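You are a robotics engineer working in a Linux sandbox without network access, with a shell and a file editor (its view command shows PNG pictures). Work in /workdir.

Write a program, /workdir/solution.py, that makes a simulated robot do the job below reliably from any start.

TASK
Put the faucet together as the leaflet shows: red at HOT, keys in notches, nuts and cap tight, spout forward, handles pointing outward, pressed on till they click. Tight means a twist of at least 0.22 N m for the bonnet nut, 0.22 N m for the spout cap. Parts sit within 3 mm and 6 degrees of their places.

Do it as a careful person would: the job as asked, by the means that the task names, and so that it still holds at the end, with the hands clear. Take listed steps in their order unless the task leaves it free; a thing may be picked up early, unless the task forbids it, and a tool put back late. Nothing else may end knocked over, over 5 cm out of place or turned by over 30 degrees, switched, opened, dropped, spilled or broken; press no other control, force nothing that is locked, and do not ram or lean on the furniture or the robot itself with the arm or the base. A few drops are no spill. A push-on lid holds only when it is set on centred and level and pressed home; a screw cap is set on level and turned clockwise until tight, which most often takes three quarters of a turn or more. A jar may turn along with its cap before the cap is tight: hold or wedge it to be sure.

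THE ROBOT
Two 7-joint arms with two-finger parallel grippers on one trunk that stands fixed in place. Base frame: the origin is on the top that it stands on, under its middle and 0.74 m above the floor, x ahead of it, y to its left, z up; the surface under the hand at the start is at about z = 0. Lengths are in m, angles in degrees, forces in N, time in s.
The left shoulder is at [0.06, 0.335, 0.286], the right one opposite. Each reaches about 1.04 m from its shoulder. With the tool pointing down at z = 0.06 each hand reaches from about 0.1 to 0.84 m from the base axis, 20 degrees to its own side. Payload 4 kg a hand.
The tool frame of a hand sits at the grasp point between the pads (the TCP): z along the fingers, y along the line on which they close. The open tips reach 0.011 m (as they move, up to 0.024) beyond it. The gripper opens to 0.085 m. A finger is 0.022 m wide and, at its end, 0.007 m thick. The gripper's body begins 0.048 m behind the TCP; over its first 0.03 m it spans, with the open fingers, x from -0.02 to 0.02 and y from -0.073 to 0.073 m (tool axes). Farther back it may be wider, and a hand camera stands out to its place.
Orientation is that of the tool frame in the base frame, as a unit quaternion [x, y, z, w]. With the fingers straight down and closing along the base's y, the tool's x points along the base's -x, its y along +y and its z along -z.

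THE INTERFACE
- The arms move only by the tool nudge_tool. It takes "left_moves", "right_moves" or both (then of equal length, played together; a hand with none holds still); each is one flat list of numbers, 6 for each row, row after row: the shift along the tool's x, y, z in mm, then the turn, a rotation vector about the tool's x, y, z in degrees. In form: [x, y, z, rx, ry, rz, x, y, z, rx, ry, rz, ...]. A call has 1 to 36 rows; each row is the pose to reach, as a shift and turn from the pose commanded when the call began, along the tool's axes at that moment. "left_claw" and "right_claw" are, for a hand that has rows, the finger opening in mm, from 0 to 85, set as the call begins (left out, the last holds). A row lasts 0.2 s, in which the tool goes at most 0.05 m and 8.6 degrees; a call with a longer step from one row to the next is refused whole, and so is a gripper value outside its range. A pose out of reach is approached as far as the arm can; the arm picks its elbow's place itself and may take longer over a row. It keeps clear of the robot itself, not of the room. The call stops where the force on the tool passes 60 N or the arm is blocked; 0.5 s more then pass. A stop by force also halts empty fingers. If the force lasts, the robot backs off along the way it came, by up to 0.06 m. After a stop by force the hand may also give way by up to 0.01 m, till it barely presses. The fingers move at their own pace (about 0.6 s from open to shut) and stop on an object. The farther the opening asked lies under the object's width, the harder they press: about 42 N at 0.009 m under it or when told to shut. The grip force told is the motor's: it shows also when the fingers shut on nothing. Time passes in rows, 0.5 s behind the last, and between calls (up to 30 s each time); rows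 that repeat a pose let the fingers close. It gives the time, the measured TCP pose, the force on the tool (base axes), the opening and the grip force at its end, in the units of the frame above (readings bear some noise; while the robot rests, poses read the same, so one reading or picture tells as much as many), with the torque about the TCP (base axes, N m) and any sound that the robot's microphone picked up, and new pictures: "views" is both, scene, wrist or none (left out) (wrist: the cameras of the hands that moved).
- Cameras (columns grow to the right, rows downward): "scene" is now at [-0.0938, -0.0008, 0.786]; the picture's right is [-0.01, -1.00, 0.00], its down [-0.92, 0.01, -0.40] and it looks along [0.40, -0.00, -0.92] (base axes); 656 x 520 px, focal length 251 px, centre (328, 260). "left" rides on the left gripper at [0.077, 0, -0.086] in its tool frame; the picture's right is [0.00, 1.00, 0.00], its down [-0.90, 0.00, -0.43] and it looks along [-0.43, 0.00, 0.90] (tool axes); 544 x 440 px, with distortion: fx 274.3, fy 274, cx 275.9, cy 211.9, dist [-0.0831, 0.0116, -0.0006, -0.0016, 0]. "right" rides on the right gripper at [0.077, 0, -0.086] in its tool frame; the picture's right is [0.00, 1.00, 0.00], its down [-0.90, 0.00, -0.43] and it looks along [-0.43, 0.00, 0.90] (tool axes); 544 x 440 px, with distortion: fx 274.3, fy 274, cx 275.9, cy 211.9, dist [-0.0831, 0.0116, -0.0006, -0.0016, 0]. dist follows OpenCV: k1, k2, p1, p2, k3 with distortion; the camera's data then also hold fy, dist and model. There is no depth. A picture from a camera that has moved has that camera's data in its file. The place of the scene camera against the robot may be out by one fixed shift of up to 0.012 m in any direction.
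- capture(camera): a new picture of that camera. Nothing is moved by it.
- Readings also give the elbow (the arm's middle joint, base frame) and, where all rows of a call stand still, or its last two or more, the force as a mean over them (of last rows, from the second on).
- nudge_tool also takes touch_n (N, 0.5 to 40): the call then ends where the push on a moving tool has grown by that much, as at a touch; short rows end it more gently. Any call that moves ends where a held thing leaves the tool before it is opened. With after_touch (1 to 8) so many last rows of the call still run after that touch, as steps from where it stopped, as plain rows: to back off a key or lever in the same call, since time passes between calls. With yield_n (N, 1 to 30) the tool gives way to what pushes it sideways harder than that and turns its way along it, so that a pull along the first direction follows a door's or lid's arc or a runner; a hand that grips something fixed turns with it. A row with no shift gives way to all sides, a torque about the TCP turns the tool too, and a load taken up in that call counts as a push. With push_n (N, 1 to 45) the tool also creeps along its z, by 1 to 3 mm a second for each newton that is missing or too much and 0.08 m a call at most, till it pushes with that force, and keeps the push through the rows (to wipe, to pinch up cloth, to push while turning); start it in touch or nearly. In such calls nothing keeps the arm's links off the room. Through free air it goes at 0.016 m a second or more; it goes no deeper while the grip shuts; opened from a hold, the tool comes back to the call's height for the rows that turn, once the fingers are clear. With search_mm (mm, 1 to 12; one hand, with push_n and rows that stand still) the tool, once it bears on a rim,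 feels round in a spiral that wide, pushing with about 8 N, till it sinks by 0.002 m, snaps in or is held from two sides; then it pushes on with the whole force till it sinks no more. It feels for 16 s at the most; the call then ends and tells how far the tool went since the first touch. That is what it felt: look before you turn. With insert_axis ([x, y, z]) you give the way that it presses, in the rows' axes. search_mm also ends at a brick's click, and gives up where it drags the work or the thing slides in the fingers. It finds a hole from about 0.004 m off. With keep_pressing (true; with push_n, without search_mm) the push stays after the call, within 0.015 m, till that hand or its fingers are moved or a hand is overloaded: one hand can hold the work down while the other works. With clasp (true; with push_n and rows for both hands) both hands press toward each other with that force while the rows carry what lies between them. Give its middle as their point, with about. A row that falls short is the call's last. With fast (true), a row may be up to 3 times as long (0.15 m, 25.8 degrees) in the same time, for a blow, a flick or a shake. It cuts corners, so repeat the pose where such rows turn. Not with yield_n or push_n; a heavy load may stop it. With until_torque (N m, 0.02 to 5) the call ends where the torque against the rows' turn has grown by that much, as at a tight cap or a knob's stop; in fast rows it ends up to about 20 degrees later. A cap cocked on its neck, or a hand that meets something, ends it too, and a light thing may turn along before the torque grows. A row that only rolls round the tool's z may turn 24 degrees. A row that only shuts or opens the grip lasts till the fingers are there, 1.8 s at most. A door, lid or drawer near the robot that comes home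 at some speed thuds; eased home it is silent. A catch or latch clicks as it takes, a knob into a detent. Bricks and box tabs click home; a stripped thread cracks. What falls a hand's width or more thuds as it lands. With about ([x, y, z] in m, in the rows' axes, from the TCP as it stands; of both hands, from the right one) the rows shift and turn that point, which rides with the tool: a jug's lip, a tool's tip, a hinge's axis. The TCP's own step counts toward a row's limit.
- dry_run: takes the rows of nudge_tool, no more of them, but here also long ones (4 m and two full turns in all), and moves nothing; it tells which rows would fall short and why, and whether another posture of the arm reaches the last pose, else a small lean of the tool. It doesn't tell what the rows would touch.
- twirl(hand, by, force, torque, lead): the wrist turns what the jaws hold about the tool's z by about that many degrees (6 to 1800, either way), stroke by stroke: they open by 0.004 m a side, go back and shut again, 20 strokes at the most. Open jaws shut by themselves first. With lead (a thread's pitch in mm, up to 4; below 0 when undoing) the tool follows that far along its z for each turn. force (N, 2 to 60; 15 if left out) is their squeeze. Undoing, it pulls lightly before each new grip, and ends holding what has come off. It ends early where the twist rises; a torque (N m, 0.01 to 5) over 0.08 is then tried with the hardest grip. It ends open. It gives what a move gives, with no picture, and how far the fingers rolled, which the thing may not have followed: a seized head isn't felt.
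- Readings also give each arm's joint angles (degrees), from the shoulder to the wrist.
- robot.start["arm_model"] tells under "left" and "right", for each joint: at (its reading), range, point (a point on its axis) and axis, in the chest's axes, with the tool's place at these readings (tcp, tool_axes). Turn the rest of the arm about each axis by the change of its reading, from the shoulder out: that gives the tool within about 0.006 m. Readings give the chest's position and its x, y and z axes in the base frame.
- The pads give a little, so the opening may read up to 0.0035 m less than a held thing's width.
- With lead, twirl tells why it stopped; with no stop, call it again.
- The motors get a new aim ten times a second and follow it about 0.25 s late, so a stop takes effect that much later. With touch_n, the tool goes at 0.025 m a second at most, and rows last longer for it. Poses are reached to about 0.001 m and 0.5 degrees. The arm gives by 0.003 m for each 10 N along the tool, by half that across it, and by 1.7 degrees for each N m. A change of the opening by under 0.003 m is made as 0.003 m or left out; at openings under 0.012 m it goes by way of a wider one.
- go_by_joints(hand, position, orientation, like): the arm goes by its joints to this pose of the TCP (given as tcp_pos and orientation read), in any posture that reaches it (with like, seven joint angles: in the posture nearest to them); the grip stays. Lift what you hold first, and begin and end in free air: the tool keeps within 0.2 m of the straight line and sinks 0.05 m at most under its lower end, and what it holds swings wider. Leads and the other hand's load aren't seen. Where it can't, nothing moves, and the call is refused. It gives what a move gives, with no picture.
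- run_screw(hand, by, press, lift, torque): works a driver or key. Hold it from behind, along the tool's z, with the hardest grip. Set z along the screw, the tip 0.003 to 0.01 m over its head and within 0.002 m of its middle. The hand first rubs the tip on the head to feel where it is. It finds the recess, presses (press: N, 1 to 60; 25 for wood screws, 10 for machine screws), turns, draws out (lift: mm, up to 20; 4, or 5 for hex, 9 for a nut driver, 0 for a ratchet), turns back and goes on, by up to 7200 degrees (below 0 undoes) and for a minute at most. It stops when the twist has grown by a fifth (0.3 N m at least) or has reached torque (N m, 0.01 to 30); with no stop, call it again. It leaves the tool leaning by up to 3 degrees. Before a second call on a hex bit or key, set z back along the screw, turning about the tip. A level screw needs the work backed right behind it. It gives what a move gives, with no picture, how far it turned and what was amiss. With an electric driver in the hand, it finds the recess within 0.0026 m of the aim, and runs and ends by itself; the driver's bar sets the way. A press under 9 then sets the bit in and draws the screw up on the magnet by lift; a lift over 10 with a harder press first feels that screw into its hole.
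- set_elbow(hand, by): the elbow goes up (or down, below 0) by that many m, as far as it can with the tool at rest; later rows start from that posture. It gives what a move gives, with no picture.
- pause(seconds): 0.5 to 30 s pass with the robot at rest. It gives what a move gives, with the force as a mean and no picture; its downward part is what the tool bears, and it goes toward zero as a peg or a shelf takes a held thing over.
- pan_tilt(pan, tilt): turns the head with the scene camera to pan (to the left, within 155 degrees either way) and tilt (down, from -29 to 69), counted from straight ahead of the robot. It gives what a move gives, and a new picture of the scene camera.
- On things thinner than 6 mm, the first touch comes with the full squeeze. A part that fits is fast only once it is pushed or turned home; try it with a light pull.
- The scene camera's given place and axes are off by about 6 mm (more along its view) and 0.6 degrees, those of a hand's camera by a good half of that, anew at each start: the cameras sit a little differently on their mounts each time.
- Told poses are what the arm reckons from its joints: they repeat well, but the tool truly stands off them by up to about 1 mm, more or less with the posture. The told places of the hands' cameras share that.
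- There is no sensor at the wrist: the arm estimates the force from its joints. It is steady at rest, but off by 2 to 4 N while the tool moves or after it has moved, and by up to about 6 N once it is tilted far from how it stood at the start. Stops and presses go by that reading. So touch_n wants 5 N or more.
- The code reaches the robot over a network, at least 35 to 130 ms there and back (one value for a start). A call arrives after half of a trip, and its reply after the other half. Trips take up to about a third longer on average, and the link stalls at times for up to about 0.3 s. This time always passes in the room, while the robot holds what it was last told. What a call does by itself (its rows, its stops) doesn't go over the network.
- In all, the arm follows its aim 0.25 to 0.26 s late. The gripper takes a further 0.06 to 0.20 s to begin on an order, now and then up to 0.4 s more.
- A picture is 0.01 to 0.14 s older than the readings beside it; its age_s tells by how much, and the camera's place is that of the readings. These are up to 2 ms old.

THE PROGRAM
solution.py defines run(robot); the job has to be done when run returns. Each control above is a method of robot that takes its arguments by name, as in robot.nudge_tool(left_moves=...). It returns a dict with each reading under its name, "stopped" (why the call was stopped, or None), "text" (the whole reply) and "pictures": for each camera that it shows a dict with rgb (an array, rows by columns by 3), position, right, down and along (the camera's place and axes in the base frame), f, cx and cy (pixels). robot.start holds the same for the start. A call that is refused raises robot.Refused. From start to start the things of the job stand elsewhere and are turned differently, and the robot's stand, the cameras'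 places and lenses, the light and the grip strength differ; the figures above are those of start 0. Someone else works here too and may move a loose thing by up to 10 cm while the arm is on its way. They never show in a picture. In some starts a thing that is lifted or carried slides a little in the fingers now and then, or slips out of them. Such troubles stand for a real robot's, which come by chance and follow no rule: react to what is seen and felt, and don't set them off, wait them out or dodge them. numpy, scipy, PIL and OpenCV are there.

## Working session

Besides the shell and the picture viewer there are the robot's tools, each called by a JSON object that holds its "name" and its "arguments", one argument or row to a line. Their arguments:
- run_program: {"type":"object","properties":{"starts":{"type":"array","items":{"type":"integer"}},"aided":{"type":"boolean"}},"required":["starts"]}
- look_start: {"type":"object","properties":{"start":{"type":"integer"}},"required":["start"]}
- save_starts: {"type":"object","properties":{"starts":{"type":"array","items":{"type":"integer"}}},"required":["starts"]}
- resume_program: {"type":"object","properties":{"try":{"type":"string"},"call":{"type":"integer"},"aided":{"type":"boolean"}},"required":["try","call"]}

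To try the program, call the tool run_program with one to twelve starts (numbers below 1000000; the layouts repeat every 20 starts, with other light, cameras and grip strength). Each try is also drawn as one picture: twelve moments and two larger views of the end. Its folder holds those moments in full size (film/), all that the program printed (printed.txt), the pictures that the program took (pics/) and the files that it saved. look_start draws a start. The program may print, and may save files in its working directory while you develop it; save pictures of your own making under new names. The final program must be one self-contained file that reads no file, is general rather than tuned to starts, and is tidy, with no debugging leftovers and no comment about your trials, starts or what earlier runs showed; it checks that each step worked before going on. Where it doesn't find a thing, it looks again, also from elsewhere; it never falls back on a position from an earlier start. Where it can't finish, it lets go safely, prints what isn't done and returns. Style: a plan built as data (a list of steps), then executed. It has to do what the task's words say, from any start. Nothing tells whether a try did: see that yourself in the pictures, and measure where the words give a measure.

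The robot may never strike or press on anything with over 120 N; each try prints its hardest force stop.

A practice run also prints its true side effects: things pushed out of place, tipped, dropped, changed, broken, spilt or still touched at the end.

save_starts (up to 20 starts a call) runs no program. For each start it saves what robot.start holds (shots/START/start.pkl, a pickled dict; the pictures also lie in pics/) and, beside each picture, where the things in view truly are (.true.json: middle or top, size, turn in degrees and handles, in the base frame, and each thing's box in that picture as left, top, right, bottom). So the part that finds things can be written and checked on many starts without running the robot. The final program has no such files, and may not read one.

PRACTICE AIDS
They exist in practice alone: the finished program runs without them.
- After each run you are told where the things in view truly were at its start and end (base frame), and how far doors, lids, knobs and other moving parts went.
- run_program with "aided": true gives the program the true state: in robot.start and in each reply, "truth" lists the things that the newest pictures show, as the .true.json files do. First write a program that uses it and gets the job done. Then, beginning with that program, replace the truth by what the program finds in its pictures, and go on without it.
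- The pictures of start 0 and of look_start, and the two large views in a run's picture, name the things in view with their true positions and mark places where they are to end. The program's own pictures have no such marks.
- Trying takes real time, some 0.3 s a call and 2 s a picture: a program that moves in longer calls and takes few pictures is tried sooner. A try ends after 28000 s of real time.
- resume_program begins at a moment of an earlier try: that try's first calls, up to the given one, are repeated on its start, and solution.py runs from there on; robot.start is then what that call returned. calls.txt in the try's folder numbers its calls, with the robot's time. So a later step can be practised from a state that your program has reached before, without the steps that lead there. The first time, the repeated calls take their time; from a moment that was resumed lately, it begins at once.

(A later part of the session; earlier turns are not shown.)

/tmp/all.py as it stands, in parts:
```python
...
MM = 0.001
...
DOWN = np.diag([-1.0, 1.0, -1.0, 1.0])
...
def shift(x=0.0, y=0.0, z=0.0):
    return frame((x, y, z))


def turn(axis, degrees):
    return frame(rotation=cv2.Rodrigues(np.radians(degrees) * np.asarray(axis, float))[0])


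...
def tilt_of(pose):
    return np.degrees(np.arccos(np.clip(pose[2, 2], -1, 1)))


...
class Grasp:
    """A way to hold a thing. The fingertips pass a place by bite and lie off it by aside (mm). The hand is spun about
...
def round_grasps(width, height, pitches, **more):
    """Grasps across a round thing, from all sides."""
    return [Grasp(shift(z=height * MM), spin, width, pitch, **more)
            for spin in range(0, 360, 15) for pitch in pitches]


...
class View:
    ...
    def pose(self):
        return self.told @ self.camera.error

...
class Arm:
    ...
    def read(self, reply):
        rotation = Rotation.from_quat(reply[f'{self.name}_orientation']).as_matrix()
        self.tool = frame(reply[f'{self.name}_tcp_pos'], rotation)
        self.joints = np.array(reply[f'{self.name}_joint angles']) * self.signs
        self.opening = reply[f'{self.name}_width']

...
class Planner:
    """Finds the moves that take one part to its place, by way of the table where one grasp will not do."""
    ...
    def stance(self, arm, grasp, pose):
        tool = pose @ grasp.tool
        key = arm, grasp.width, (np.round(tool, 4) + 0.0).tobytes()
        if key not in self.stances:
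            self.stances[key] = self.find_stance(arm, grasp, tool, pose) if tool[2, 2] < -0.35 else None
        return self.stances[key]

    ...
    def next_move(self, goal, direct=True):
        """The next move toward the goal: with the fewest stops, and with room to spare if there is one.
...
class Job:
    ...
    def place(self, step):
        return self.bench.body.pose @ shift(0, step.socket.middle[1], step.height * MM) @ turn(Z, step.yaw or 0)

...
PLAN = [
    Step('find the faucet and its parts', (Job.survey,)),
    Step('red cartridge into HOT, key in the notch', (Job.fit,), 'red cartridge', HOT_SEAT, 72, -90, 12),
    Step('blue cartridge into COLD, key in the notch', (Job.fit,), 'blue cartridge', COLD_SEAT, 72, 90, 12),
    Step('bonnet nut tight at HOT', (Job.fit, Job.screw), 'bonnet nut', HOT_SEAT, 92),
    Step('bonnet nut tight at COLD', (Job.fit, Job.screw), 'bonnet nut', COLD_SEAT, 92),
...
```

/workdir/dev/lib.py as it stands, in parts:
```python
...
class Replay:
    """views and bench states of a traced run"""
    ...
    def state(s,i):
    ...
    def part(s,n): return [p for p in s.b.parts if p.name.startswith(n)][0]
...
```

```bash
cd /workdir; cat dev/lib.py; cat /tmp/t76.py; cat dev/drop2.py; cat dev/trace.py
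```

```text
import glob,json,pickle,os,sys,time
os.environ["OMP_NUM_THREADS"]=os.environ["OPENBLAS_NUM_THREADS"]="1"
_src=''.join(open(f).read() for f in sorted(glob.glob('/workdir/src/*.py')))
exec(compile(_src,'/tmp/all.py','exec')); open('/tmp/all.py','w').write(_src)
np.set_printoptions(precision=2,suppress=True,linewidth=200)
def load(png):
    d=json.load(open(png[:-4]+'.json')); d['rgb']=cv2.imread(png)[:,:,::-1].copy(); d['file']=png; return d
def save(f,im): cv2.imwrite(f,np.ascontiguousarray(im[:,:,::-1]))
def truth(s):
    T={}
    for c in ('scene','left','right'):
        for t in json.load(open(f'/workdir/shots/{s}/pics/000_{c}.true.json'))['things']: T[(t['name'],tuple(t['centre']))]=t
    return list(T.values())
def tiles(ims,cols):
    H=max(i.shape[0] for i in ims); W=max(i.shape[1] for i in ims)
    ims=[cv2.copyMakeBorder(i,0,H-i.shape[0]+2,0,W-i.shape[1]+2,0) for i in ims]
    while len(ims)%cols: ims.append(np.zeros_like(ims[0]))
    return np.vstack([np.hstack(ims[i:i+cols]) for i in range(0,len(ims),cols)])
def overlay(v,things,size=380,spots=False,pad=1.25,gain=1.3,draw=True):
    if not isinstance(things,list): things=[things]
    t=things[0]; uv=v.project(carry(t.pose,t.skin[::7,:3])); lo,hi=uv.min(0),uv.max(0); c=(lo+hi)/2; w=max(hi-lo)*pad+6; s=size/w
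    M=np.array([[s,0,size/2-s*c[0]],[0,s,size/2-s*c[1]]]); im=cv2.warpAffine(v.rgb,M,(size,size),flags=cv2.INTER_CUBIC)
    im=np.clip(im*float(gain),0,255).astype(np.uint8)
    if draw:
      for t in things:
        e,sp,col=t.seen_from(v.eye,t.pose,400)
        for p in (v.project(e[:,:3])-c)*s+size/2: cv2.circle(im,tuple(np.round(np.clip(p,-9999,9999)*16).astype(int)),10,(0,255,0),-1,cv2.LINE_AA,4)
        if spots:
            for p in (v.project(sp)-c)*s+size/2: cv2.circle(im,tuple(np.round(p).astype(int)),1,(255,0,255),-1)
    return im
def make(name):
    return {'red cartridge':lambda:cartridge('red'),'blue cartridge':lambda:cartridge('blue'),'diverter valve':diverter,'bearing ring':ring,'spout':spout,'bonnet nut':nut,'hot handle':lambda:handle('red'),'cold handle':lambda:handle('blue'),'spout cap':cap,'leaflet':leaflet,'faucet parts board':board,'faucet body':body}[name]()
def true_pose(t,th):
    n=t['name']; yaw=t['yaw']+(90 if n in('leaflet','faucet parts board','faucet body') else 180 if 'handle' in n else -90 if n=='spout' else 0)
    if n=='leaflet': return frame([*t['centre'][:2],0])@turn(Z,yaw)@shift(-.101)@th.rests[0]
    return frame(t['centre'])@turn(Z,yaw)@frame(-th.middle)
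def world(s):
    out=[]
    for t in truth(s):
        th=make(t['name']); th.pose=true_pose(t,th); th.true=t; out.append(th)
    return out
RUNS={int(d.split('start')[1]):d for d in sorted(glob.glob('/workdir/runs/01[123]_start*')) if os.path.exists(d+'/log.pkl')}
def dataset(s,cal=True):
    """views (with .tag,.cam) of a collected run, truth world, cameras"""
    d=RUNS[s]; log=pickle.load(open(d+'/log.pkl','rb')); fs=[f for f in sorted(glob.glob(d+'/pics/*.png')) if not os.path.basename(f).startswith('000')]
    arms=[Arm('left',1),Arm('right',-1)]; cams={'left':arms[0].camera,'right':arms[1].camera,'scene':Camera()}; V=[]
    for f,l in zip(fs,log):
        for a,(t,j,o) in zip(arms,l['arms']): a.tool,a.joints,a.opening=t,j,o
        v=View(load(f),cams[l['cam']],np.vstack([a.balls(wrist=a.name!=l['cam']) for a in arms])); v.tag,v.cam,v.file=l['tag'],l['cam'],f; V.append(v)
    if cal and os.path.exists(d+'/cal.pkl'):
        for k,e in pickle.load(open(d+'/cal.pkl','rb')).items(): cams[k].error=e
    return V,world(s%20),cams
def named(W,n): return [t for t in W if t.name==n][0]
class _Fake:
    def __init__(s): s.start=pickle.load(open('/workdir/shots/0/start.pkl','rb'))
class Replay:
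    """views and bench states of a traced run"""
    def __init__(s,d):
        s.d=glob.glob(f'/workdir/runs/{d}')[-1]; s.S=pickle.load(open(s.d+'/views.pkl','rb'))
        s.fs=[f for f in sorted(glob.glob(s.d+'/pics/*.png'),key=lambda f:int(os.path.basename(f).split('_')[0])) if not os.path.basename(f).startswith('000')]
        s.job=Job(_Fake()); s.b=s.job.bench; s.rig=s.b.rig; s.arms={a.name:a for a in s.rig.arms}
    def state(s,i):
        S=s.S[i]; b=s.b
        for t,p,f in zip(b.room.things,S['poses'],S['fitted']): t.pose,t.fitted=p,f
        b.room.walls=S['walls']; b.body_poses={s.arms[n]:p for n,p in S['body_poses'].items()}
        if S['table']:
            c,h,p=S['table']; b.table=Thing('table',[Block('table',*np.c_[c-h,c+h]/MM)]); b.table.pose=p
        for n,c in (('left',s.rig.arms[0].camera),('right',s.rig.arms[1].camera),('scene',s.rig.head)): c.error,c.table_tone=S['cams'][n]
        for a,(t,j,o,l,g) in zip(s.rig.arms,S['arms']): a.tool,a.aim,a.joints,a.opening,a.load,a.grip=t,t,j,o,None if l is None else b.parts[l],g
        return s.arms.get(S['cam'])
    def view(s,i):
        a=s.state(i); assert s.S[i]['cam'] in s.fs[i],(s.S[i]['cam'],s.fs[i]); v=s.rig.view(load(s.fs[i]),a); v.arm=a; return v
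    def views(s,ids,state=None):
        V=[s.view(i) for i in ids]; s.state(ids[-1] if state is None else state); return V
    def part(s,n): return [p for p in s.b.parts if p.name.startswith(n)][0]
def held(R,i,size=300,pad=1.6,draw=True,nxt=False):
    g=R.S[i+1]['arms'] if nxt else None
    v=R.view(i); a=v.arm; t=a.load; t.pose=a.tool@(g[a.name=='right'][4] if nxt else a.grip)
    im=overlay(v,[t],size,pad=pad,draw=False)
    uv=v.project(carry(t.pose,t.skin[::7,:3])); lo,hi=uv.min(0),uv.max(0); c=(lo+hi)/2; s=size/(max(hi-lo)*pad+6)
    if draw:
        for p in (v.project(showing(t,t.pose,v,R.b.screens(t),400)[0][:,:3])-c)*s+size/2: cv2.circle(im,tuple(np.round(p*16).astype(int)),9,(0,255,0),-1,cv2.LINE_AA,4)
    cv2.putText(im,str(i),(3,14),0,.5,(255,255,0)); t.pose=None; return im
exec(open('/workdir/dev/lib.py').read())
def plan(run,st,name,k):
    R=Replay(run); R.state(st); b=R.b; p=R.part(name); t=time.time(); step=PLAN[k]
    m=Planner(b,p).next_move(R.job.place(step),False)
    print(run,st,name,None if m is None else (m.arm.name,(m.target[:3,3]*1000).round(),round(tilt_of(m.target)),round(m.cost,1),round(tilt_of(m.pick.tool@DOWN)),m.pick.lift*1000,m.grasp.width),'%.0fs'%(time.time()-t))
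plan('017_start3',112,'div',5); plan('017_start8',115,'div',5); plan('017_start13',26,'red c',1); plan('017_start1',28,'red c',1)
# ---- development only: drops the chrome parts again and again, to practise the recovery
_WALL = 4200
ATTEMPTS = 6
class _Done(Exception): pass
_count = [0]
def _drop_then_insert(h, move, socket):
    arm, rig = move.arm, h.rig
    _count[0] += 1
    if _count[0] % 2 == 0: raise _Done()
    rnd = np.random.default_rng(int(abs(arm.tool[:3, 3].sum()) * 1e6))
    rig.park(rig.other(arm)); route = rig.route(arm, move.place.lifted)
    if route is None: raise _Done()
    path = np.vstack([np.linspace(a, b, 20) for a, b in zip(route, route[1:])])
    tools = arm.skeleton(path)[2]; goal = path[int(rnd.uniform(0.05, 0.8) * (len(path) - 1))]
    for _ in range(30):
        k = int(rnd.uniform(0.05, 0.8) * (len(path) - 1)); tool = tools[k]
        lean = np.radians(rnd.uniform(10, 50)) * unit(np.r_[rnd.normal(size=2), 0])
        joints = arm.posture(displaced(tool, np.r_[0, 0, rnd.uniform(0, 0.03), lean]), path[k][2])
        if joints is not None and abs(joints - path[k]).max() < 70 and rig.clearance(arm, joints[None], 0.085)[0] > 0.015:
            goal = joints; break
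    rig.travel(arm, goal); rig.set_fingers(arm, min(0.085, arm.opening + 0.04)); rig.nudge(arm, [arm.aim] * 3)
    raise Setback(f'DROPPED {arm.load.name} from {arm.tool[:3, 3] * 1000}')
Hands.insert = _drop_then_insert
for _s in PLAN: _s.actions = tuple(a for a in _s.actions if a not in (Job.screw, Job.press, Job.aim))
def run(robot):
    job = Job(robot)
    job.carry_out(PLAN[0])
    for i in (10, 11, 3, 8, 7, 10, 11, 1, 5, 6, 2, 7, 10, 11):
        step = PLAN[i]; _count[0] = 0
        try:
            if not job.carry_out(step):
                print('FAILED', step.words); _say('FAILED', step.words)
                job.carry_out(PLAN[-1])
                for p in job.bench.missing(): p.pose = shift(2, 2, 0); p.fitted = True; job.done[p] = None
        except _Done:
            _say('RECOVERED'); pickle.dump(_T.views, open('views.pkl', 'wb'))
            for arm in job.rig.arms:
                if arm.load:
                    try: job.hands.unload(arm)
                    except Setback: job.carry_out(PLAN[-1])
# ---- development tracing (not part of the final program)
import functools, pickle, resource, time
np.set_printoptions(precision=1, suppress=True, linewidth=200)
_WALL = globals().get('_WALL', 5400)
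class _T: w0 = time.time(); spent = {}; t = 0; truth = {}; log = open('trace.txt', 'w'); n = 0; job = None; views = []
def _say(*a):
    print(f'{_T.t:6.1f} #{_T.n}', *a, file=_T.log, flush=True)
class _Robot:
    def __init__(s, r): s.r = r; s.start = r.start; s.Refused = r.Refused; s.see(r.start)
    def see(s, reply):
        seen = {}
        for t in reply.get('truth') or []: seen.setdefault(t['name'], []).append(t)
        if reply.get('pictures'): _T.truth = seen
    def __getattr__(s, name):
        def call(**kw):
            w, t = time.time(), _T.t
            if w - _T.w0 > _WALL: raise SystemExit('out of test time')
            try: reply = getattr(s.r, name)(**kw)
            except s.r.Refused as e:
                _say('REFUSED', name, e); raise
            _T.n += 1; _T.t = reply.get('time_s', _T.t); s.see(reply)
            _T.spent[name] = _T.spent.get(name, 0) + np.array([1, time.time() - w, _T.t - t])
            if reply.get('stopped') or reply.get('heard') or name == 'twirl':
                _say('   ', name, str(reply.get('stopped'))[:70].replace('the force on the tool changed by as mu', 'touch'), reply.get('heard') or '', reply.get('fingers rolled', ''), *[reply.get(h + '_force') for h in ('left', 'right') if h + '_moves' in kw])
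            return reply
        return call
def _err(part, pose):
    n = {'red handle': 'hot handle', 'blue handle': 'cold handle', 'diverter': 'diverter valve'}.get(part.name, part.name)
    if pose is None or n not in _T.truth: return ''
    c = carry(pose, part.middle); t = min(_T.truth[n], key=lambda t: length(np.array(t['centre']) - c))
    yaw = t['yaw'] + (90 if 'body' in n else 180 if 'handle' in n else -90 if n == 'spout' else 0)
    return f"err{(c - t['centre']) * 1000} tilt {tilt_of(pose):.0f}/{t['tilt']}" + ('' if part.round and not part.key else f' yaw {wrapped(yaw_of(pose) - yaw):.1f}')
def _wrap(cls, name, after):
    f = getattr(cls, name)
    @functools.wraps(f)
    def g(*a, **k):
        r = f(*a, **k); after(r, *a); return r
    setattr(cls, name, g)
def _state(b):
    return dict(poses=[t.pose for t in b.room.things], fitted=[t.fitted for t in b.room.things], walls=b.room.walls, table=b.table and (b.table.shapes[0].centre, b.table.shapes[0].half, b.table.pose),
                cams={n: (c.error, c.table_tone) for n, c in (('left', b.rig.arms[0].camera), ('right', b.rig.arms[1].camera), ('scene', b.rig.head))},
                arms=[(a.tool, a.joints, a.opening, a.load and b.parts.index(a.load), a.grip) for a in b.rig.arms], body_poses={a.name: p for a, p in b.body_poses.items()}, truth=_T.truth, n=_T.n)
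def _viewed(v, rig, picture, arm=None):
    if _T.job:
        v.index = len(_T.views); _T.views.append(dict(cam=arm.name if arm else 'scene', **_state(_T.job.bench)))
_wrap(Rig, 'view', _viewed)
def _v(v): return f'v{getattr(v, "index", -1)}'
_last = {}
_wrap(Bench, 'measure', lambda r, b, p, pose, views: _last.update(score=r[0], views=views))
_wrap(Bench, 'inspect', lambda r, b, p: _say('  inspect', p.name, *map(_v, _last['views']), f"{_last['score']:.2f}", 'at', p.pose[:3, 3] * 1000, f'tilt {tilt_of(p.pose):.0f}', '' if r else 'NOKEY', _err(p, p.pose)))
_wrap(Bench, 'confirm', lambda r, b, p, v: _say('  confirm', _v(v), f'{agreement(p, p.pose, [v], b.screens(p))[0][0]:.2f}', _err(p, p.pose)))
_wrap(Bench, 'locate_socket', lambda r, b, s, a, v: _say('  socket', (r - b.body_poses[a])[:3, 3] * 1000, f'{agreement(b.body, r, [v], [t for t in b.parts if t.pose is not None])[0][0]:.2f}', _err(b.body, r)))
_wrap(Bench, 'find_parts', lambda r, b, *a: _say('  found; missing', [p.name for p in b.missing()], f'v{len(_T.views) - 1} cpu {time.process_time():.0f}'))
_wrap(Planner, 'next_move', lambda m, p, *a: _say('  move NONE') if m is None else _say('  move', m.arm.name, 'final' if m.final else f'to {m.target[:3, 3] * 1000} tilt {tilt_of(m.target):.0f}', f'cost {m.cost:.1f} lean {tilt_of(m.pick.tool @ DOWN):.0f}>{tilt_of(m.place.tool @ DOWN):.0f} open {m.pick.opening * 1000:.0f}'))
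_wrap(Bench, 'rummage', lambda r, b, p, spot, views: _say('    rummage', p.name, *map(_v, views), spot * 1000, f'{r[0]:.2f}', _err(p, r[1])))
_wrap(Hands, 'lower', lambda r, *a: _say(f'  lowered {r * 1000:.1f}'))
_wrap(Hands, 'close_on', lambda r, h, p, a, g, s: _say('  closed', f'{a.opening * 1000:.1f}/{g.width * 1000:.1f}'))
_cg = Bench.check_grip
def _check(b, arm, v):
    old = arm.grip; _cg(b, arm, v); p = arm.load; pose = arm.tool @ arm.grip
    _say('  grip', _v(v), f'{confidence(p, pose, [v], b.screens(p)):.2f} z {pose[2, 3] * 1000:.1f} moved', difference(arm.grip, old) * [1e3, 1e3, 1e3, 57, 57, 57], _err(p, pose))
Bench.check_grip = _check
_co = Job.carry_out
def _carry(job, step):
    _T.job = job; _say(step.words.upper(), f'[wall {time.time() - _T.w0:.0f} cpu {time.process_time():.0f} rss {resource.getrusage(0).ru_maxrss // 1024}]'); r = _co(job, step)
    pickle.dump(_T.views, open('views.pkl', 'wb')); return r
Job.carry_out = _carry
_si = Setback.__init__
def _setback(s, *a): _si(s, *a); _say('SETBACK', *a)
Setback.__init__ = _setback
_run = run
def run(robot):
    try: _run(_Robot(robot))
    except SystemExit as e: _say(e); print(e)
    finally: pickle.dump(_T.views, open('views.pkl', 'wb')); _say('END', f'wall {time.time() - _T.w0:.0f} cpu {time.process_time():.0f}', {k: v.round().tolist() for k, v in _T.spent.items()})
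```

```bash
cd /workdir; cat src/g_rig.py src/f_arm.py
```

```text
# ---------------------------------------------------------------- moving and looking

TWISTS = (0, 25, -25, 50, -50)
TRAVEL_GAP = 0.018
PARKED = np.array([0, -12, 0, 45, 0, 110, 0])
TUCKED = np.array([0, -5, 0, 95, 0, 90, 0])


def effort(one, other):
    """Roughly the seconds that a move between two postures takes."""
    return np.abs((one - other) * (1, 1, 1, 1, 1, 1, 0.6)).max() / 40


def roundabout(start, goal, free):
    """A route by way of random postures, grown from both ends until they meet; or None."""
    random, trees = np.random.default_rng(0), ([[start]], [[goal]])
    for _ in range(200):
        via = start + (goal - start) * random.uniform(-0.3, 1.3, 7) + random.normal(0, 12, 7)
        via, links = np.clip(via, JOINT_RANGES[:, 0] + 3, JOINT_RANGES[:, 1] - 3), []
        for tree in trees:
            way = min(tree, key=lambda way: effort(way[-1], via) + 0.3 * len(way))
            if free(way[-1], via):
                tree.append(way + [via])
                links.append(way)
        if len(links) == 2:
            return links[0] + [via] + links[1][::-1]
    return None


class Rig:
    """The robot in its room: moves the arms clear of obstacles and takes pictures."""

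    def __init__(self, robot, room):
        self.robot, self.room = robot, room
        self.arms = [Arm('left', 1), Arm('right', -1)]
        self.head = Camera()
        self.parked, self.sounds = set(), ''
        self.note(robot.start)

    def note(self, reply):
        self.sounds += reply.get('heard') or ''
        for arm in self.arms:
            arm.read(reply)
            if arm.aim is None or reply['stopped'] or np.any(np.greater(apart(arm.aim, arm.tool), (2.5 * MM, 1.5))):
                arm.aim = arm.tool
        return reply

    def other(self, arm):
        return self.arms[arm is self.arms[0]]

    def view(self, picture, arm=None):
        balls = np.vstack([each.balls(wrist=each is not arm) for each in self.arms])
        return View(picture, arm.camera if arm else self.head, balls)

    def snap(self, arm=None):
        name = arm.name if arm else 'scene'
        return self.view(self.robot.capture(camera=name)['pictures'][name], arm)

    def turn_head(self, pan):
        reply = self.note(self.robot.pan_tilt(pan=float(pan), tilt=62))
        return self.view(reply['pictures']['scene'])

    def clearance(self, arm, joints, opening=None, ignore=(), both=True, loaded=True, ground=True):
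        """The least free space round the arm and its load, for each row of joint angles."""
        local = [hand_balls(arm.opening if opening is None else opening), WRIST_BALLS]
        if loaded and arm.load:
            local, ignore = local + [load_balls(arm.load, arm.grip)], (*ignore, arm.load)
        balls = np.concatenate([placed(arm.skeleton(joints)[2], np.vstack(local)), arm.link_balls(joints)], 1)
        gaps = self.room.gaps(balls, ignore)
        if not ground:
            gaps[balls[..., 2] - balls[..., 3] < gaps + 10 * MM] = 0.05
        if both:
            others = self.other(arm).balls()
            for other in others[others[:, 3] > 0.009]:
                gaps = np.minimum(gaps, length(balls[..., :3] - other[:3]) - balls[..., 3] - min(other[3], 0.058))
        return gaps.min(1)

    def route(self, arm, goal):
        """Postures that lead from the present one to the goal with room to spare, or None."""
        def detours(joints):
            tool = arm.skeleton(joints[None])[2][0]
            raised = [arm.posture(shift(z=rise) @ tool, joints[2]) for rise in (0.06, 0.15)]
            heading = arm.side * max(arm.side * (joints[0] + joints[2]), -65)
            tucked = TUCKED + np.r_[heading, np.zeros(5), np.clip(joints[6], -165, 165)]
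            return [[]] + [[via] for via in raised if via is not None] + [[tucked]]

        def free(one, other):
            key = (*one, *other)
            if key not in gaps:
                gaps[key] = self.clearance(arm, np.linspace(one, other, 3 + int(np.abs(other - one).max() / 2.5))).min()
            return gaps[key] >= needed

        start = arm.posture(arm.tool, arm.joints[2], checked=False)
        start += np.round((arm.joints - start) / 360) * 360
        ends, gaps = self.clearance(arm, np.array([start, goal])), {}
        ways_out = detours(start) + [arm.trail[:-1 - back:-1] for back in range(1, len(arm.trail) + 1)]
        routes = [[start, *first, *second, goal] for first in ways_out for second in detours(goal)]
        routes.sort(key=lambda route: sum(effort(a, b) + 0.5 for a, b in zip(route, route[1:])))
        for wanted in (TRAVEL_GAP, TRAVEL_GAP / 2):
            needed = min(wanted, ends[0] - 2 * MM, max(ends[1] - 2 * MM, 3 * MM))
            route = next((route for route in routes if all(map(free, route, route[1:]))), None)
            if route or ends[1] > needed and (route := roundabout(start, goal, free)):
                return route
        return None

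    def travel(self, arm, goal):
        """Takes the arm to a posture, after parking the other one."""
        self.park(self.other(arm))
        self.follow_route(arm, goal)

    def follow_route(self, arm, goal):
        route = self.route(arm, goal)
        if route is None:
            raise Setback(f'no free way for the {arm.name} arm')
        self.parked.discard(arm)
        arm.trail = (arm.trail + route[:-1])[-6:]
        for one, other in zip(route, route[1:]):
            self.swing(arm, one, other)

    def swing(self, arm, one, other):
        """Takes the arm from one posture to the other: in halves where the way is long or is refused, and
        straight where even a short one is."""
        spans, tool, reply = np.abs(other - one), arm.skeleton(other[None])[2][0], None
        if spans[:6].max() < 65:
            try:
                reply = self.robot.go_by_joints(
                    hand=arm.name, position=tool[:3, 3].tolist(), like=(other * arm.signs).tolist(),
                    orientation=Rotation.from_matrix(tool[:3, :3]).as_quat().tolist())
                arm.aim = tool
                self.note(reply)
            except self.robot.Refused:
                reply = self.slide(arm, tool, 0.015) if spans.max() < 20 else None
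        if reply is None:
            self.swing(arm, one, (one + other) / 2)
            self.swing(arm, (one + other) / 2, other)
        elif reply['stopped']:
            raise Setback(f'the {arm.name} arm was stopped: {reply["stopped"]}')

    def park(self, arm):
        """Raises the arm out of the other's way and out of the head camera's view."""
        if arm in self.parked:
            return
        goals = np.array([PARKED + (heading, 0, 0, 0, 0, 0, roll) for heading in (0, 20, -20, 40, -40, 60, -60)
                          for roll in (np.clip(arm.joints[6], -165, 165), 0)])
        gaps = np.minimum(self.clearance(arm, goals), TRAVEL_GAP)
        for index in np.argsort(-gaps, kind='stable'):
            if gaps[index] > 0 and self.route(arm, goals[index]):
                self.follow_route(arm, goals[index])
                self.parked.add(arm)
                return
        raise Setback(f'no place to park the {arm.name} arm')

    def nudge(self, arm, poses, opening=None, **options):
        """Takes the tool through the poses, one row each."""
        changes = invert(arm.aim) @ np.array(poses)
        rows = np.c_[changes[:, :3, 3] / MM, Rotation.from_matrix(changes[:, :3, :3]).as_rotvec(degrees=True)]
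        options[f'{arm.name}_moves'] = rows.ravel().tolist()
        if opening is not None:
            options[f'{arm.name}_claw'] = float(opening / MM)
        reply = self.robot.nudge_tool(**options)
        arm.aim = poses[-1]
        return self.note(reply)

    def slide(self, arm, goal, stride=0.03, **options):
        """Takes the tool straight to a pose."""
        distance, angle = apart(goal, arm.aim)
        rows, change = min(36, 1 + int(max(distance / stride, angle / 7))), difference(goal, arm.aim)
        return self.nudge(arm, [displaced(arm.aim, change * (k + 1) / rows) for k in range(rows)], **options)

    def set_fingers(self, arm, opening):
        self.nudge(arm, [arm.aim], opening)

    def viewpoints(self, arm, target, distance):
        """Postures with free space round them in which the hand's camera sees the target, and their sight lines."""
        found = []
        for yaw, pitch in itertools.product(range(0, 360, 20), (0, 20, -15)):
            tool = turn(Z, yaw) @ DOWN @ turn(Y, pitch)
            sight = (tool @ CAMERA_MOUNT)[:3, :3] @ unit(np.array([0, -0.15, 1]))
            tool[:3, 3] = target - distance * sight - (tool @ CAMERA_MOUNT)[:3, 3]
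            joints = arm.posture(tool)
            if joints is not None:
                found.append((joints, sight))
        if not found:
            return []
        gaps = self.clearance(arm, np.array([joints for joints, _ in found]), WIDE_OPEN, both=False)
        lines = np.array([target - np.linspace(0.4, 0.7, 8)[:, None] * distance * sight for _, sight in found])
        in_sight = self.room.gaps(np.concatenate([lines, np.zeros((len(found), 8, 1))], -1)).min(1) > 0.005
        return [each for each, free in zip(found, (gaps > TRAVEL_GAP) & in_sight) if free]

    def look_round(self, arm, target, distances, variety=35, facing=Z):
        """Views of the target, one from each distance, the first against facing, all about variety degrees apart."""
        def worth(option):
            if not views:
                return np.degrees(np.arccos(np.clip(option[1] @ facing, -1, 1))) / 6 - effort(arm.joints, option[0])
            angles = [np.degrees(np.arccos(np.clip(option[1] @ unit(target - view.eye), -1, 1))) for view in views]
            return min(angles + [variety]) / 6 - effort(arm.joints, option[0])

        views = []
        self.park(self.other(arm))
        for distance in distances:
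            options = self.viewpoints(arm, target, distance) or self.viewpoints(arm, target, distance + 0.06)
            for joints, _ in sorted(options, key=worth, reverse=True)[:4]:
                try:
                    self.travel(arm, joints)
                except Setback:
                    continue
                if arm.opening < WIDE_OPEN - 5 * MM:
                    self.set_fingers(arm, WIDE_OPEN)
                views.append(self.snap(arm))
                break
        return views


# ---------------------------------------------------------------- arms and hands

UPPER_ARM, FOREARM, WRIST_TO_TCP = 0.4208, 0.3143, 0.3095
JOINT_RANGES = np.array([(-168, 168), (-120, 120), (-168, 168), (18, 143), (-110, 110), (12, 113), (-169, 169)])
WIDE_OPEN = 0.085


def hand_balls(opening):
    """The hand as rows of (x, y, z, radius) in the tool frame."""
    inner, tips, share = opening / 2 / MM, tip_reach(opening) / MM, opening / WIDE_OPEN
    finger = [(x, inner + 3.5, tips - back, 3.6) for x in (-7.5, -2.5, 2.5, 7.5) for back in (3.5, 9, 14)]
    finger += [(x, inner + 6, tips - back, 6.3) for x in (-7, 0, 7) for back in (20, 28, 36)]
    finger += [(x, inner + 8, tips - 47, 9) for x in (-10, 0, 10)] + [(x, inner + 22, tips - 51, 10) for x in (-5, 5)]
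    knuckle = np.array([0, 55 + 7 * share, -64 - 24 * share, 13])
    finger += [knuckle, (knuckle + (0, inner + 22, tips - 51, 13)) / 2]
    middle = [(0, y, -68, 20) for y in (-30, -10, 10, 30)] + [(0, 0, z, 42) for z in (-105, -135)]
    return np.vstack([finger, np.array(finger) * (1, -1, 1, 1), middle]) * MM


WRIST_BALLS = np.array([(83, 0, -100, 30), (52, 0, -128, 26), (52, -20, -168, 32), (52, 20, -168, 32),
                        (0, 0, -180, 50), (0, 0, -225, 52), (0, 0, -270, 56), (0, 0, -310, 60)]) * MM


class Arm:
    """One arm's kinematics and its last readings. Joint angles are mirrored so that both arms count alike."""

    def __init__(self, name, side):
        self.name, self.side, self.shoulder = name, side, np.array([0.06, side * 0.335, 0.286])
        self.signs = np.array([-side, 1, side, 1, side, 1, side])
        self.camera = Camera()
        self.tool = self.aim = self.joints = self.opening = None
        self.load = self.grip = self.first_grip = None
        self.trail = []

    def read(self, reply):
        rotation = Rotation.from_quat(reply[f'{self.name}_orientation']).as_matrix()
        self.tool = frame(reply[f'{self.name}_tcp_pos'], rotation)
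        self.joints = np.array(reply[f'{self.name}_joint angles']) * self.signs
        self.opening = reply[f'{self.name}_width']

    def posture(self, tool, twist=0.0, checked=True):
        """Joint angles that reach a tool pose with the given third joint, or None."""
        way = carry(tool, -WRIST_TO_TCP * Z) - self.shoulder
        cosine = (way @ way - UPPER_ARM ** 2 - FOREARM ** 2) / (2 * UPPER_ARM * FOREARM)
        elbow, third = np.arccos(np.clip(cosine, -1, 1)), np.radians(twist)
        ahead, aside = FOREARM * np.sin(elbow) * np.array([np.cos(third), np.sin(third)])
        out = np.sqrt(max(way[:2] @ way[:2] - aside ** 2, 0))
        first = np.arctan2(way[1], way[0]) - np.arctan2(aside, out)
        second = np.arctan2(out, way[2]) - np.arctan2(ahead, UPPER_ARM + FOREARM * np.cos(elbow))
        upper = np.degrees([first, second, third, elbow])
        rest = (turn(Z, upper[0]) @ turn(Y, upper[1]) @ turn(Z, twist) @ turn(Y, upper[3])).T @ tool
        wrist = np.degrees([np.arctan2(rest[1, 2], rest[0, 2]), np.arccos(np.clip(rest[2, 2], -1, 1)),
                            np.arctan2(-rest[2, 1], rest[2, 0])])
        joints = np.r_[upper, wrist]
        reached = out > 0.1 and np.all((joints >= JOINT_RANGES[:, 0]) & (joints <= JOINT_RANGES[:, 1]))
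        before_mast = -self.side * joints[0] < np.interp(joints[1], (35, 55), (100, 80))
        return joints if reached and before_mast or not checked else None

    def skeleton(self, joints):
        """Elbows, wrists and tool poses for rows of joint angles."""
        upper = Rotation.from_euler('ZYZ', joints[:, :3], degrees=True)
        fore = upper * Rotation.from_euler('Y', joints[:, 3:4], degrees=True)
        hand = fore * Rotation.from_euler('ZYZ', joints[:, 4:] + (0, 0, 180), degrees=True)
        elbows = self.shoulder + upper.apply(UPPER_ARM * Z)
        wrists = elbows + fore.apply(FOREARM * Z)
        tools = np.tile(np.eye(4), (len(joints), 1, 1))
        tools[:, :3, :3], tools[:, :3, 3] = hand.as_matrix(), wrists + hand.apply(WRIST_TO_TCP * Z)
        return elbows, wrists, tools

    def link_balls(self, joints):
        """Upper arm and forearm as balls, for rows of joint angles."""
        elbows, wrists, _ = self.skeleton(joints)
        centres = [self.shoulder + share * (elbows - self.shoulder) for share in np.linspace(0.45, 1, 5)]
        centres += [elbows + share * (wrists - elbows) for share in (0.2, 0.4, 0.6, 0.8)]
        return np.concatenate([np.stack(centres, 1), np.full((len(joints), len(centres), 1), 0.062)], -1)

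    def balls(self, wrist=True):
        """The arm as it stands now."""
        local = np.vstack([hand_balls(self.opening), WRIST_BALLS[0 if wrist else len(WRIST_BALLS):]])
        links = self.link_balls(self.joints[None])[0]
        root = np.linspace(np.r_[self.shoulder, 0.075], links[0], 4)[:-1]
        return np.vstack([placed(self.tool[None], local)[0], links, root])


def placed(poses, balls):
    """The balls at each of the poses."""
    centres = balls[:, :3] @ poses[:, :3, :3].transpose(0, 2, 1) + poses[:, None, :3, 3]
    return np.concatenate([centres, np.broadcast_to(balls[:, 3:], (*centres.shape[:2], 1))], -1)


def load_balls(thing, grip):
    """A thing that is held at the pose grip, as balls in the tool frame."""
    points = carry(grip, thinned(thing.skin[:, :3], 90))
    return np.c_[points, np.full(len(points), MM)]


class Room:
    """The table, the walls (rows of outward normal and distance) and the things, as obstacles."""

    def __init__(self, things):
        self.things, self.walls = things, []

    def gaps(self, balls, ignore=(), table=True):
        """The free space round each of the balls, up to 5 cm."""
        centres, radii = balls.reshape(-1, 4)[:, :3], balls.reshape(-1, 4)[:, 3]
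        gaps = np.minimum(centres[:, 2] - radii if table else 1, np.full(len(radii), 0.05))
        for wall in self.walls:
            gaps = np.minimum(gaps, wall[3] - centres @ wall[:3] - radii)
        for thing in self.things:
            if thing.pose is not None and thing not in ignore:
                near = np.flatnonzero(length(centres - thing.centre) - radii < thing.reach + 0.05)
                if len(near):
                    gap = thing.distance(carry_back(thing.pose, centres[near])) - radii[near] - thing.berth
                    gaps[near] = np.minimum(gaps[near], gap)
        return gaps.reshape(balls.shape[:-1])
```

```bash
cd /workdir; cat > /tmp/t90.py <<'E'
exec(open('/workdir/dev/lib.py').read())
import sys
def picks(b,p,gap=-1.5*MM):
    pl=Planner(b,p); pl.least_gap=gap; p.approaches=[]
    return [(a.name,g) for a in b.rig.arms for g in p.grasps if pl.stance(a,g,p.pose)]
for run,st in (('023_start3',146),('023_start17',40)):
    R=Replay(run); R.state(st+1 if st+1<len(R.S) else st); b=R.b; p=R.part('blue h')
    print(run,p.pose[:3,3]*1000,tilt_of(p.pose),len(p.grasps),len(picks(b,p)))
    base=list(p.grasps)
    for name,extra in (('rim',round_grasps(36,5,[-135,-155,180,155,135],penalty=2)),
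                  ('rolled',[Grasp(shift(x*MM,0,27*MM)@turn(X,r)@turn(Y,a),s,12.7,bite=3) for x in (35,55) for a in (160,180,200) for r in (-25,25) for s in (0,180)])):
        p.grasps=extra; t=time.time(); print('  ',name,len(extra),len(picks(b,p)),len(picks(b,p,0.8*MM)),'%.1f'%(time.time()-t))
        p.grasps=base+extra; t=time.time(); m=Planner(b,p).next_move(R.job.place(PLAN[11]),True)
        print('     ',None if m is None else (m.arm.name,(m.target[:3,3]*1000).round(),round(tilt_of(m.target)),round(m.cost,1),round(tilt_of(m.pick.tool@DOWN)),m.pick.lift*1000,m.grasp.width),'%.0fs'%(time.time()-t))
E
python3 /tmp/t90.py; grep -n "move \|tilt 17[0-9]" runs/02[0-3]_*/trace.txt | grep -B0 -A1 "handle.*tilt 17" | head -40 | cut -c1-220
```

```text
023_start3 [ 489.62 -183.74   34.6 ] 176.99999999999994 170 0
   rim 120 36 26 1.9
      ('right', array([ 571., -169.,   18.]), 102, np.float64(19.1), 48, array([ 0.,  0., 50.]), 0.036000000000000004) 3s
   rolled 24 0 0 0.2
      None 1s
023_start17 [ 544.97 -130.47   34.72] 176.99999999999994 170 0
   rim 120 43 38 2.0
      ('right', array([ 545., -207.,   19.]), 101, np.float64(9.8), 44, array([ 0.,  0., 55.]), 0.036000000000000004) 3s
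   rolled 24 0 0 0.3
      None 1s
runs/023_start1/trace.txt:13: 234.6 #65   inspect red handle v21 v22 0.59 at [475.3 104.1  43.3] tilt 177  err[ 1.4 -0.6 -0.3] tilt 177/178 yaw 179.8
runs/023_start1/trace.txt:14: 234.6 #65   move right to [ 230.  -157.6   18.2] tilt 102 cost 9.4 lean 23>58 open 37
--
runs/023_start11/trace.txt:11: 201.8 #58   inspect red handle v19 v20 0.58 at [375.2  19.3  34.7] tilt 170  err[ 1.3 -0.2 -1.4] tilt 170/170 yaw 80.6
runs/023_start11/trace.txt:12: 201.8 #58   move right to [218.8 -40.6  18.2] tilt 102 cost 10.4 lean 28>44 open 37
--
runs/023_start13/trace.txt:151:1542.0 #525   inspect blue handle v154 v155 0.64 at [389.7 -75.6  34.2] tilt 177  err[ 0.1  0.3 -0.5] tilt 177/178 yaw 179.9
runs/023_start13/trace.txt:152:1542.0 #525   move right to [ 300.6 -108.8   18.2] tilt 102 cost 10.3 lean 23>58 open 37
--
runs/023_start17/trace.txt:28: 339.3 #113   inspect blue handle v33 v34 0.65 at [ 545.  -130.2   34. ] tilt 177  err[ 1.2  0.1 -0.6] tilt 177/178 yaw 177.7
runs/023_start17/trace.txt:29: 339.3 #113   move NONE
runs/023_start17/trace.txt:34: 405.5 #142   inspect blue handle v39 v40 0.58 at [ 545.  -130.5   34.7] tilt 177  err[-0.1 -1.9  0.1] tilt 177/178 yaw -177.6
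runs/023_start17/trace.txt:35: 405.5 #142   move NONE
runs/023_start17/trace.txt:38: 438.4 #153   inspect blue handle v44 v45 0.58 at [ 544.8 -130.5   34.7] tilt 177  err[-0.3 -1.9  0.1] tilt 177/178 yaw -177.6
runs/023_start17/trace.txt:39: 438.4 #153   move NONE
runs/023_start17/trace.txt:42: 473.3 #164   inspect blue handle v49 v50 0.59 at [ 544.8 -130.3   34.5] tilt 177  err[-0.3 -1.8 -0.1] tilt 177/178 yaw -177.5
runs/023_start17/trace.txt:43: 473.3 #164   move NONE
runs/023_start17/trace.txt:46: 510.7 #175   inspect blue handle v54 v55 0.57 at [ 544.8 -130.5   34.7] tilt 177  err[-0.3 -1.9  0.1] tilt 177/178 yaw -177.6
runs/023_start17/trace.txt:47: 510.7 #175   move NONE
runs/023_start17/trace.txt:50: 543.5 #186   inspect blue handle v59 v60 0.58 at [ 544.9 -130.2   34.4] tilt 177  err[-0.3 -1.7 -0.3] tilt 177/178 yaw -177.5
runs/023_start17/trace.txt:51: 543.5 #186   move NONE
--
runs/023_start17/trace.txt:138:1375.5 #443   inspect blue handle v122 v123 0.58 at [ 544.9 -130.3   34.6] tilt 177  err[-0.3 -1.7 -0. ] tilt 177/178 yaw -177.6
runs/023_start17/trace.txt:139:1375.5 #443   move NONE
runs/023_start17/trace.txt:142:1408.2 #454   inspect blue handle v127 v128 0.58 at [ 544.6 -130.4   34.6] tilt 177  err[-0.4 -1.8 -0.1] tilt 177/178 yaw -177.8
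runs/023_start17/trace.txt:143:1408.2 #454   move NONE
runs/023_start17/trace.txt:146:1438.9 #465   inspect blue handle v132 v133 0.58 at [ 545.  -130.2   34.6] tilt 177  err[-0.2 -1.7  0. ] tilt 177/178 yaw -177.4
runs/023_start17/trace.txt:147:1438.9 #465   move NONE
runs/023_start17/trace.txt:150:1469.8 #476   inspect blue handle v137 v138 0.57 at [ 544.9 -130.5   34.6] tilt 177  err[-0.3 -1.9 -0. ] tilt 177/178 yaw -177.5
runs/023_start17/trace.txt:151:1469.8 #476   move NONE
runs/023_start17/trace.txt:154:1501.4 #487   inspect blue handle v142 v143 0.57 at [ 544.8 -130.8   34.8] tilt 177  err[-0.3 -2.1  0.2] tilt 177/178 yaw -177.8
runs/023_start17/trace.txt:155:1501.4 #487   move NONE
runs/023_start17/trace.txt:158:1533.3 #498   inspect blue handle v147 v148 0.58 at [ 545.  -130.2   34.5] tilt 177  err[-0.2 -1.6 -0.1] tilt 177/178 yaw -177.5
runs/023_start17/trace.txt:159:1533.3 #498   move NONE
--
runs/023_start3/trace.txt:155:1696.8 #568   inspect blue handle v145 v146 0.64 at [ 489.6 -183.7   34.6] tilt 177  err[-0.2  1.6 -0. ] tilt 177/178 yaw 179.2
runs/023_start3/trace.txt:156:1696.8 #568   move NONE
runs/023_start3/trace.txt:159:1730.9 #578   inspect blue handle v150 v151 0.65 at [ 489.7 -184.    34.2] tilt 177  err[ 1.   1.4 -0.4] tilt 177/178 yaw -178.3
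runs/023_start3/trace.txt:160:1730.9 #578   move NONE
runs/023_start3/trace.txt:163:1763.4 #588   inspect blue handle v155 v156 0.65 at [ 489.5 -184.    34.4] tilt 177  err[ 0.8  1.4 -0.2] tilt 177/178 yaw -178.3
```

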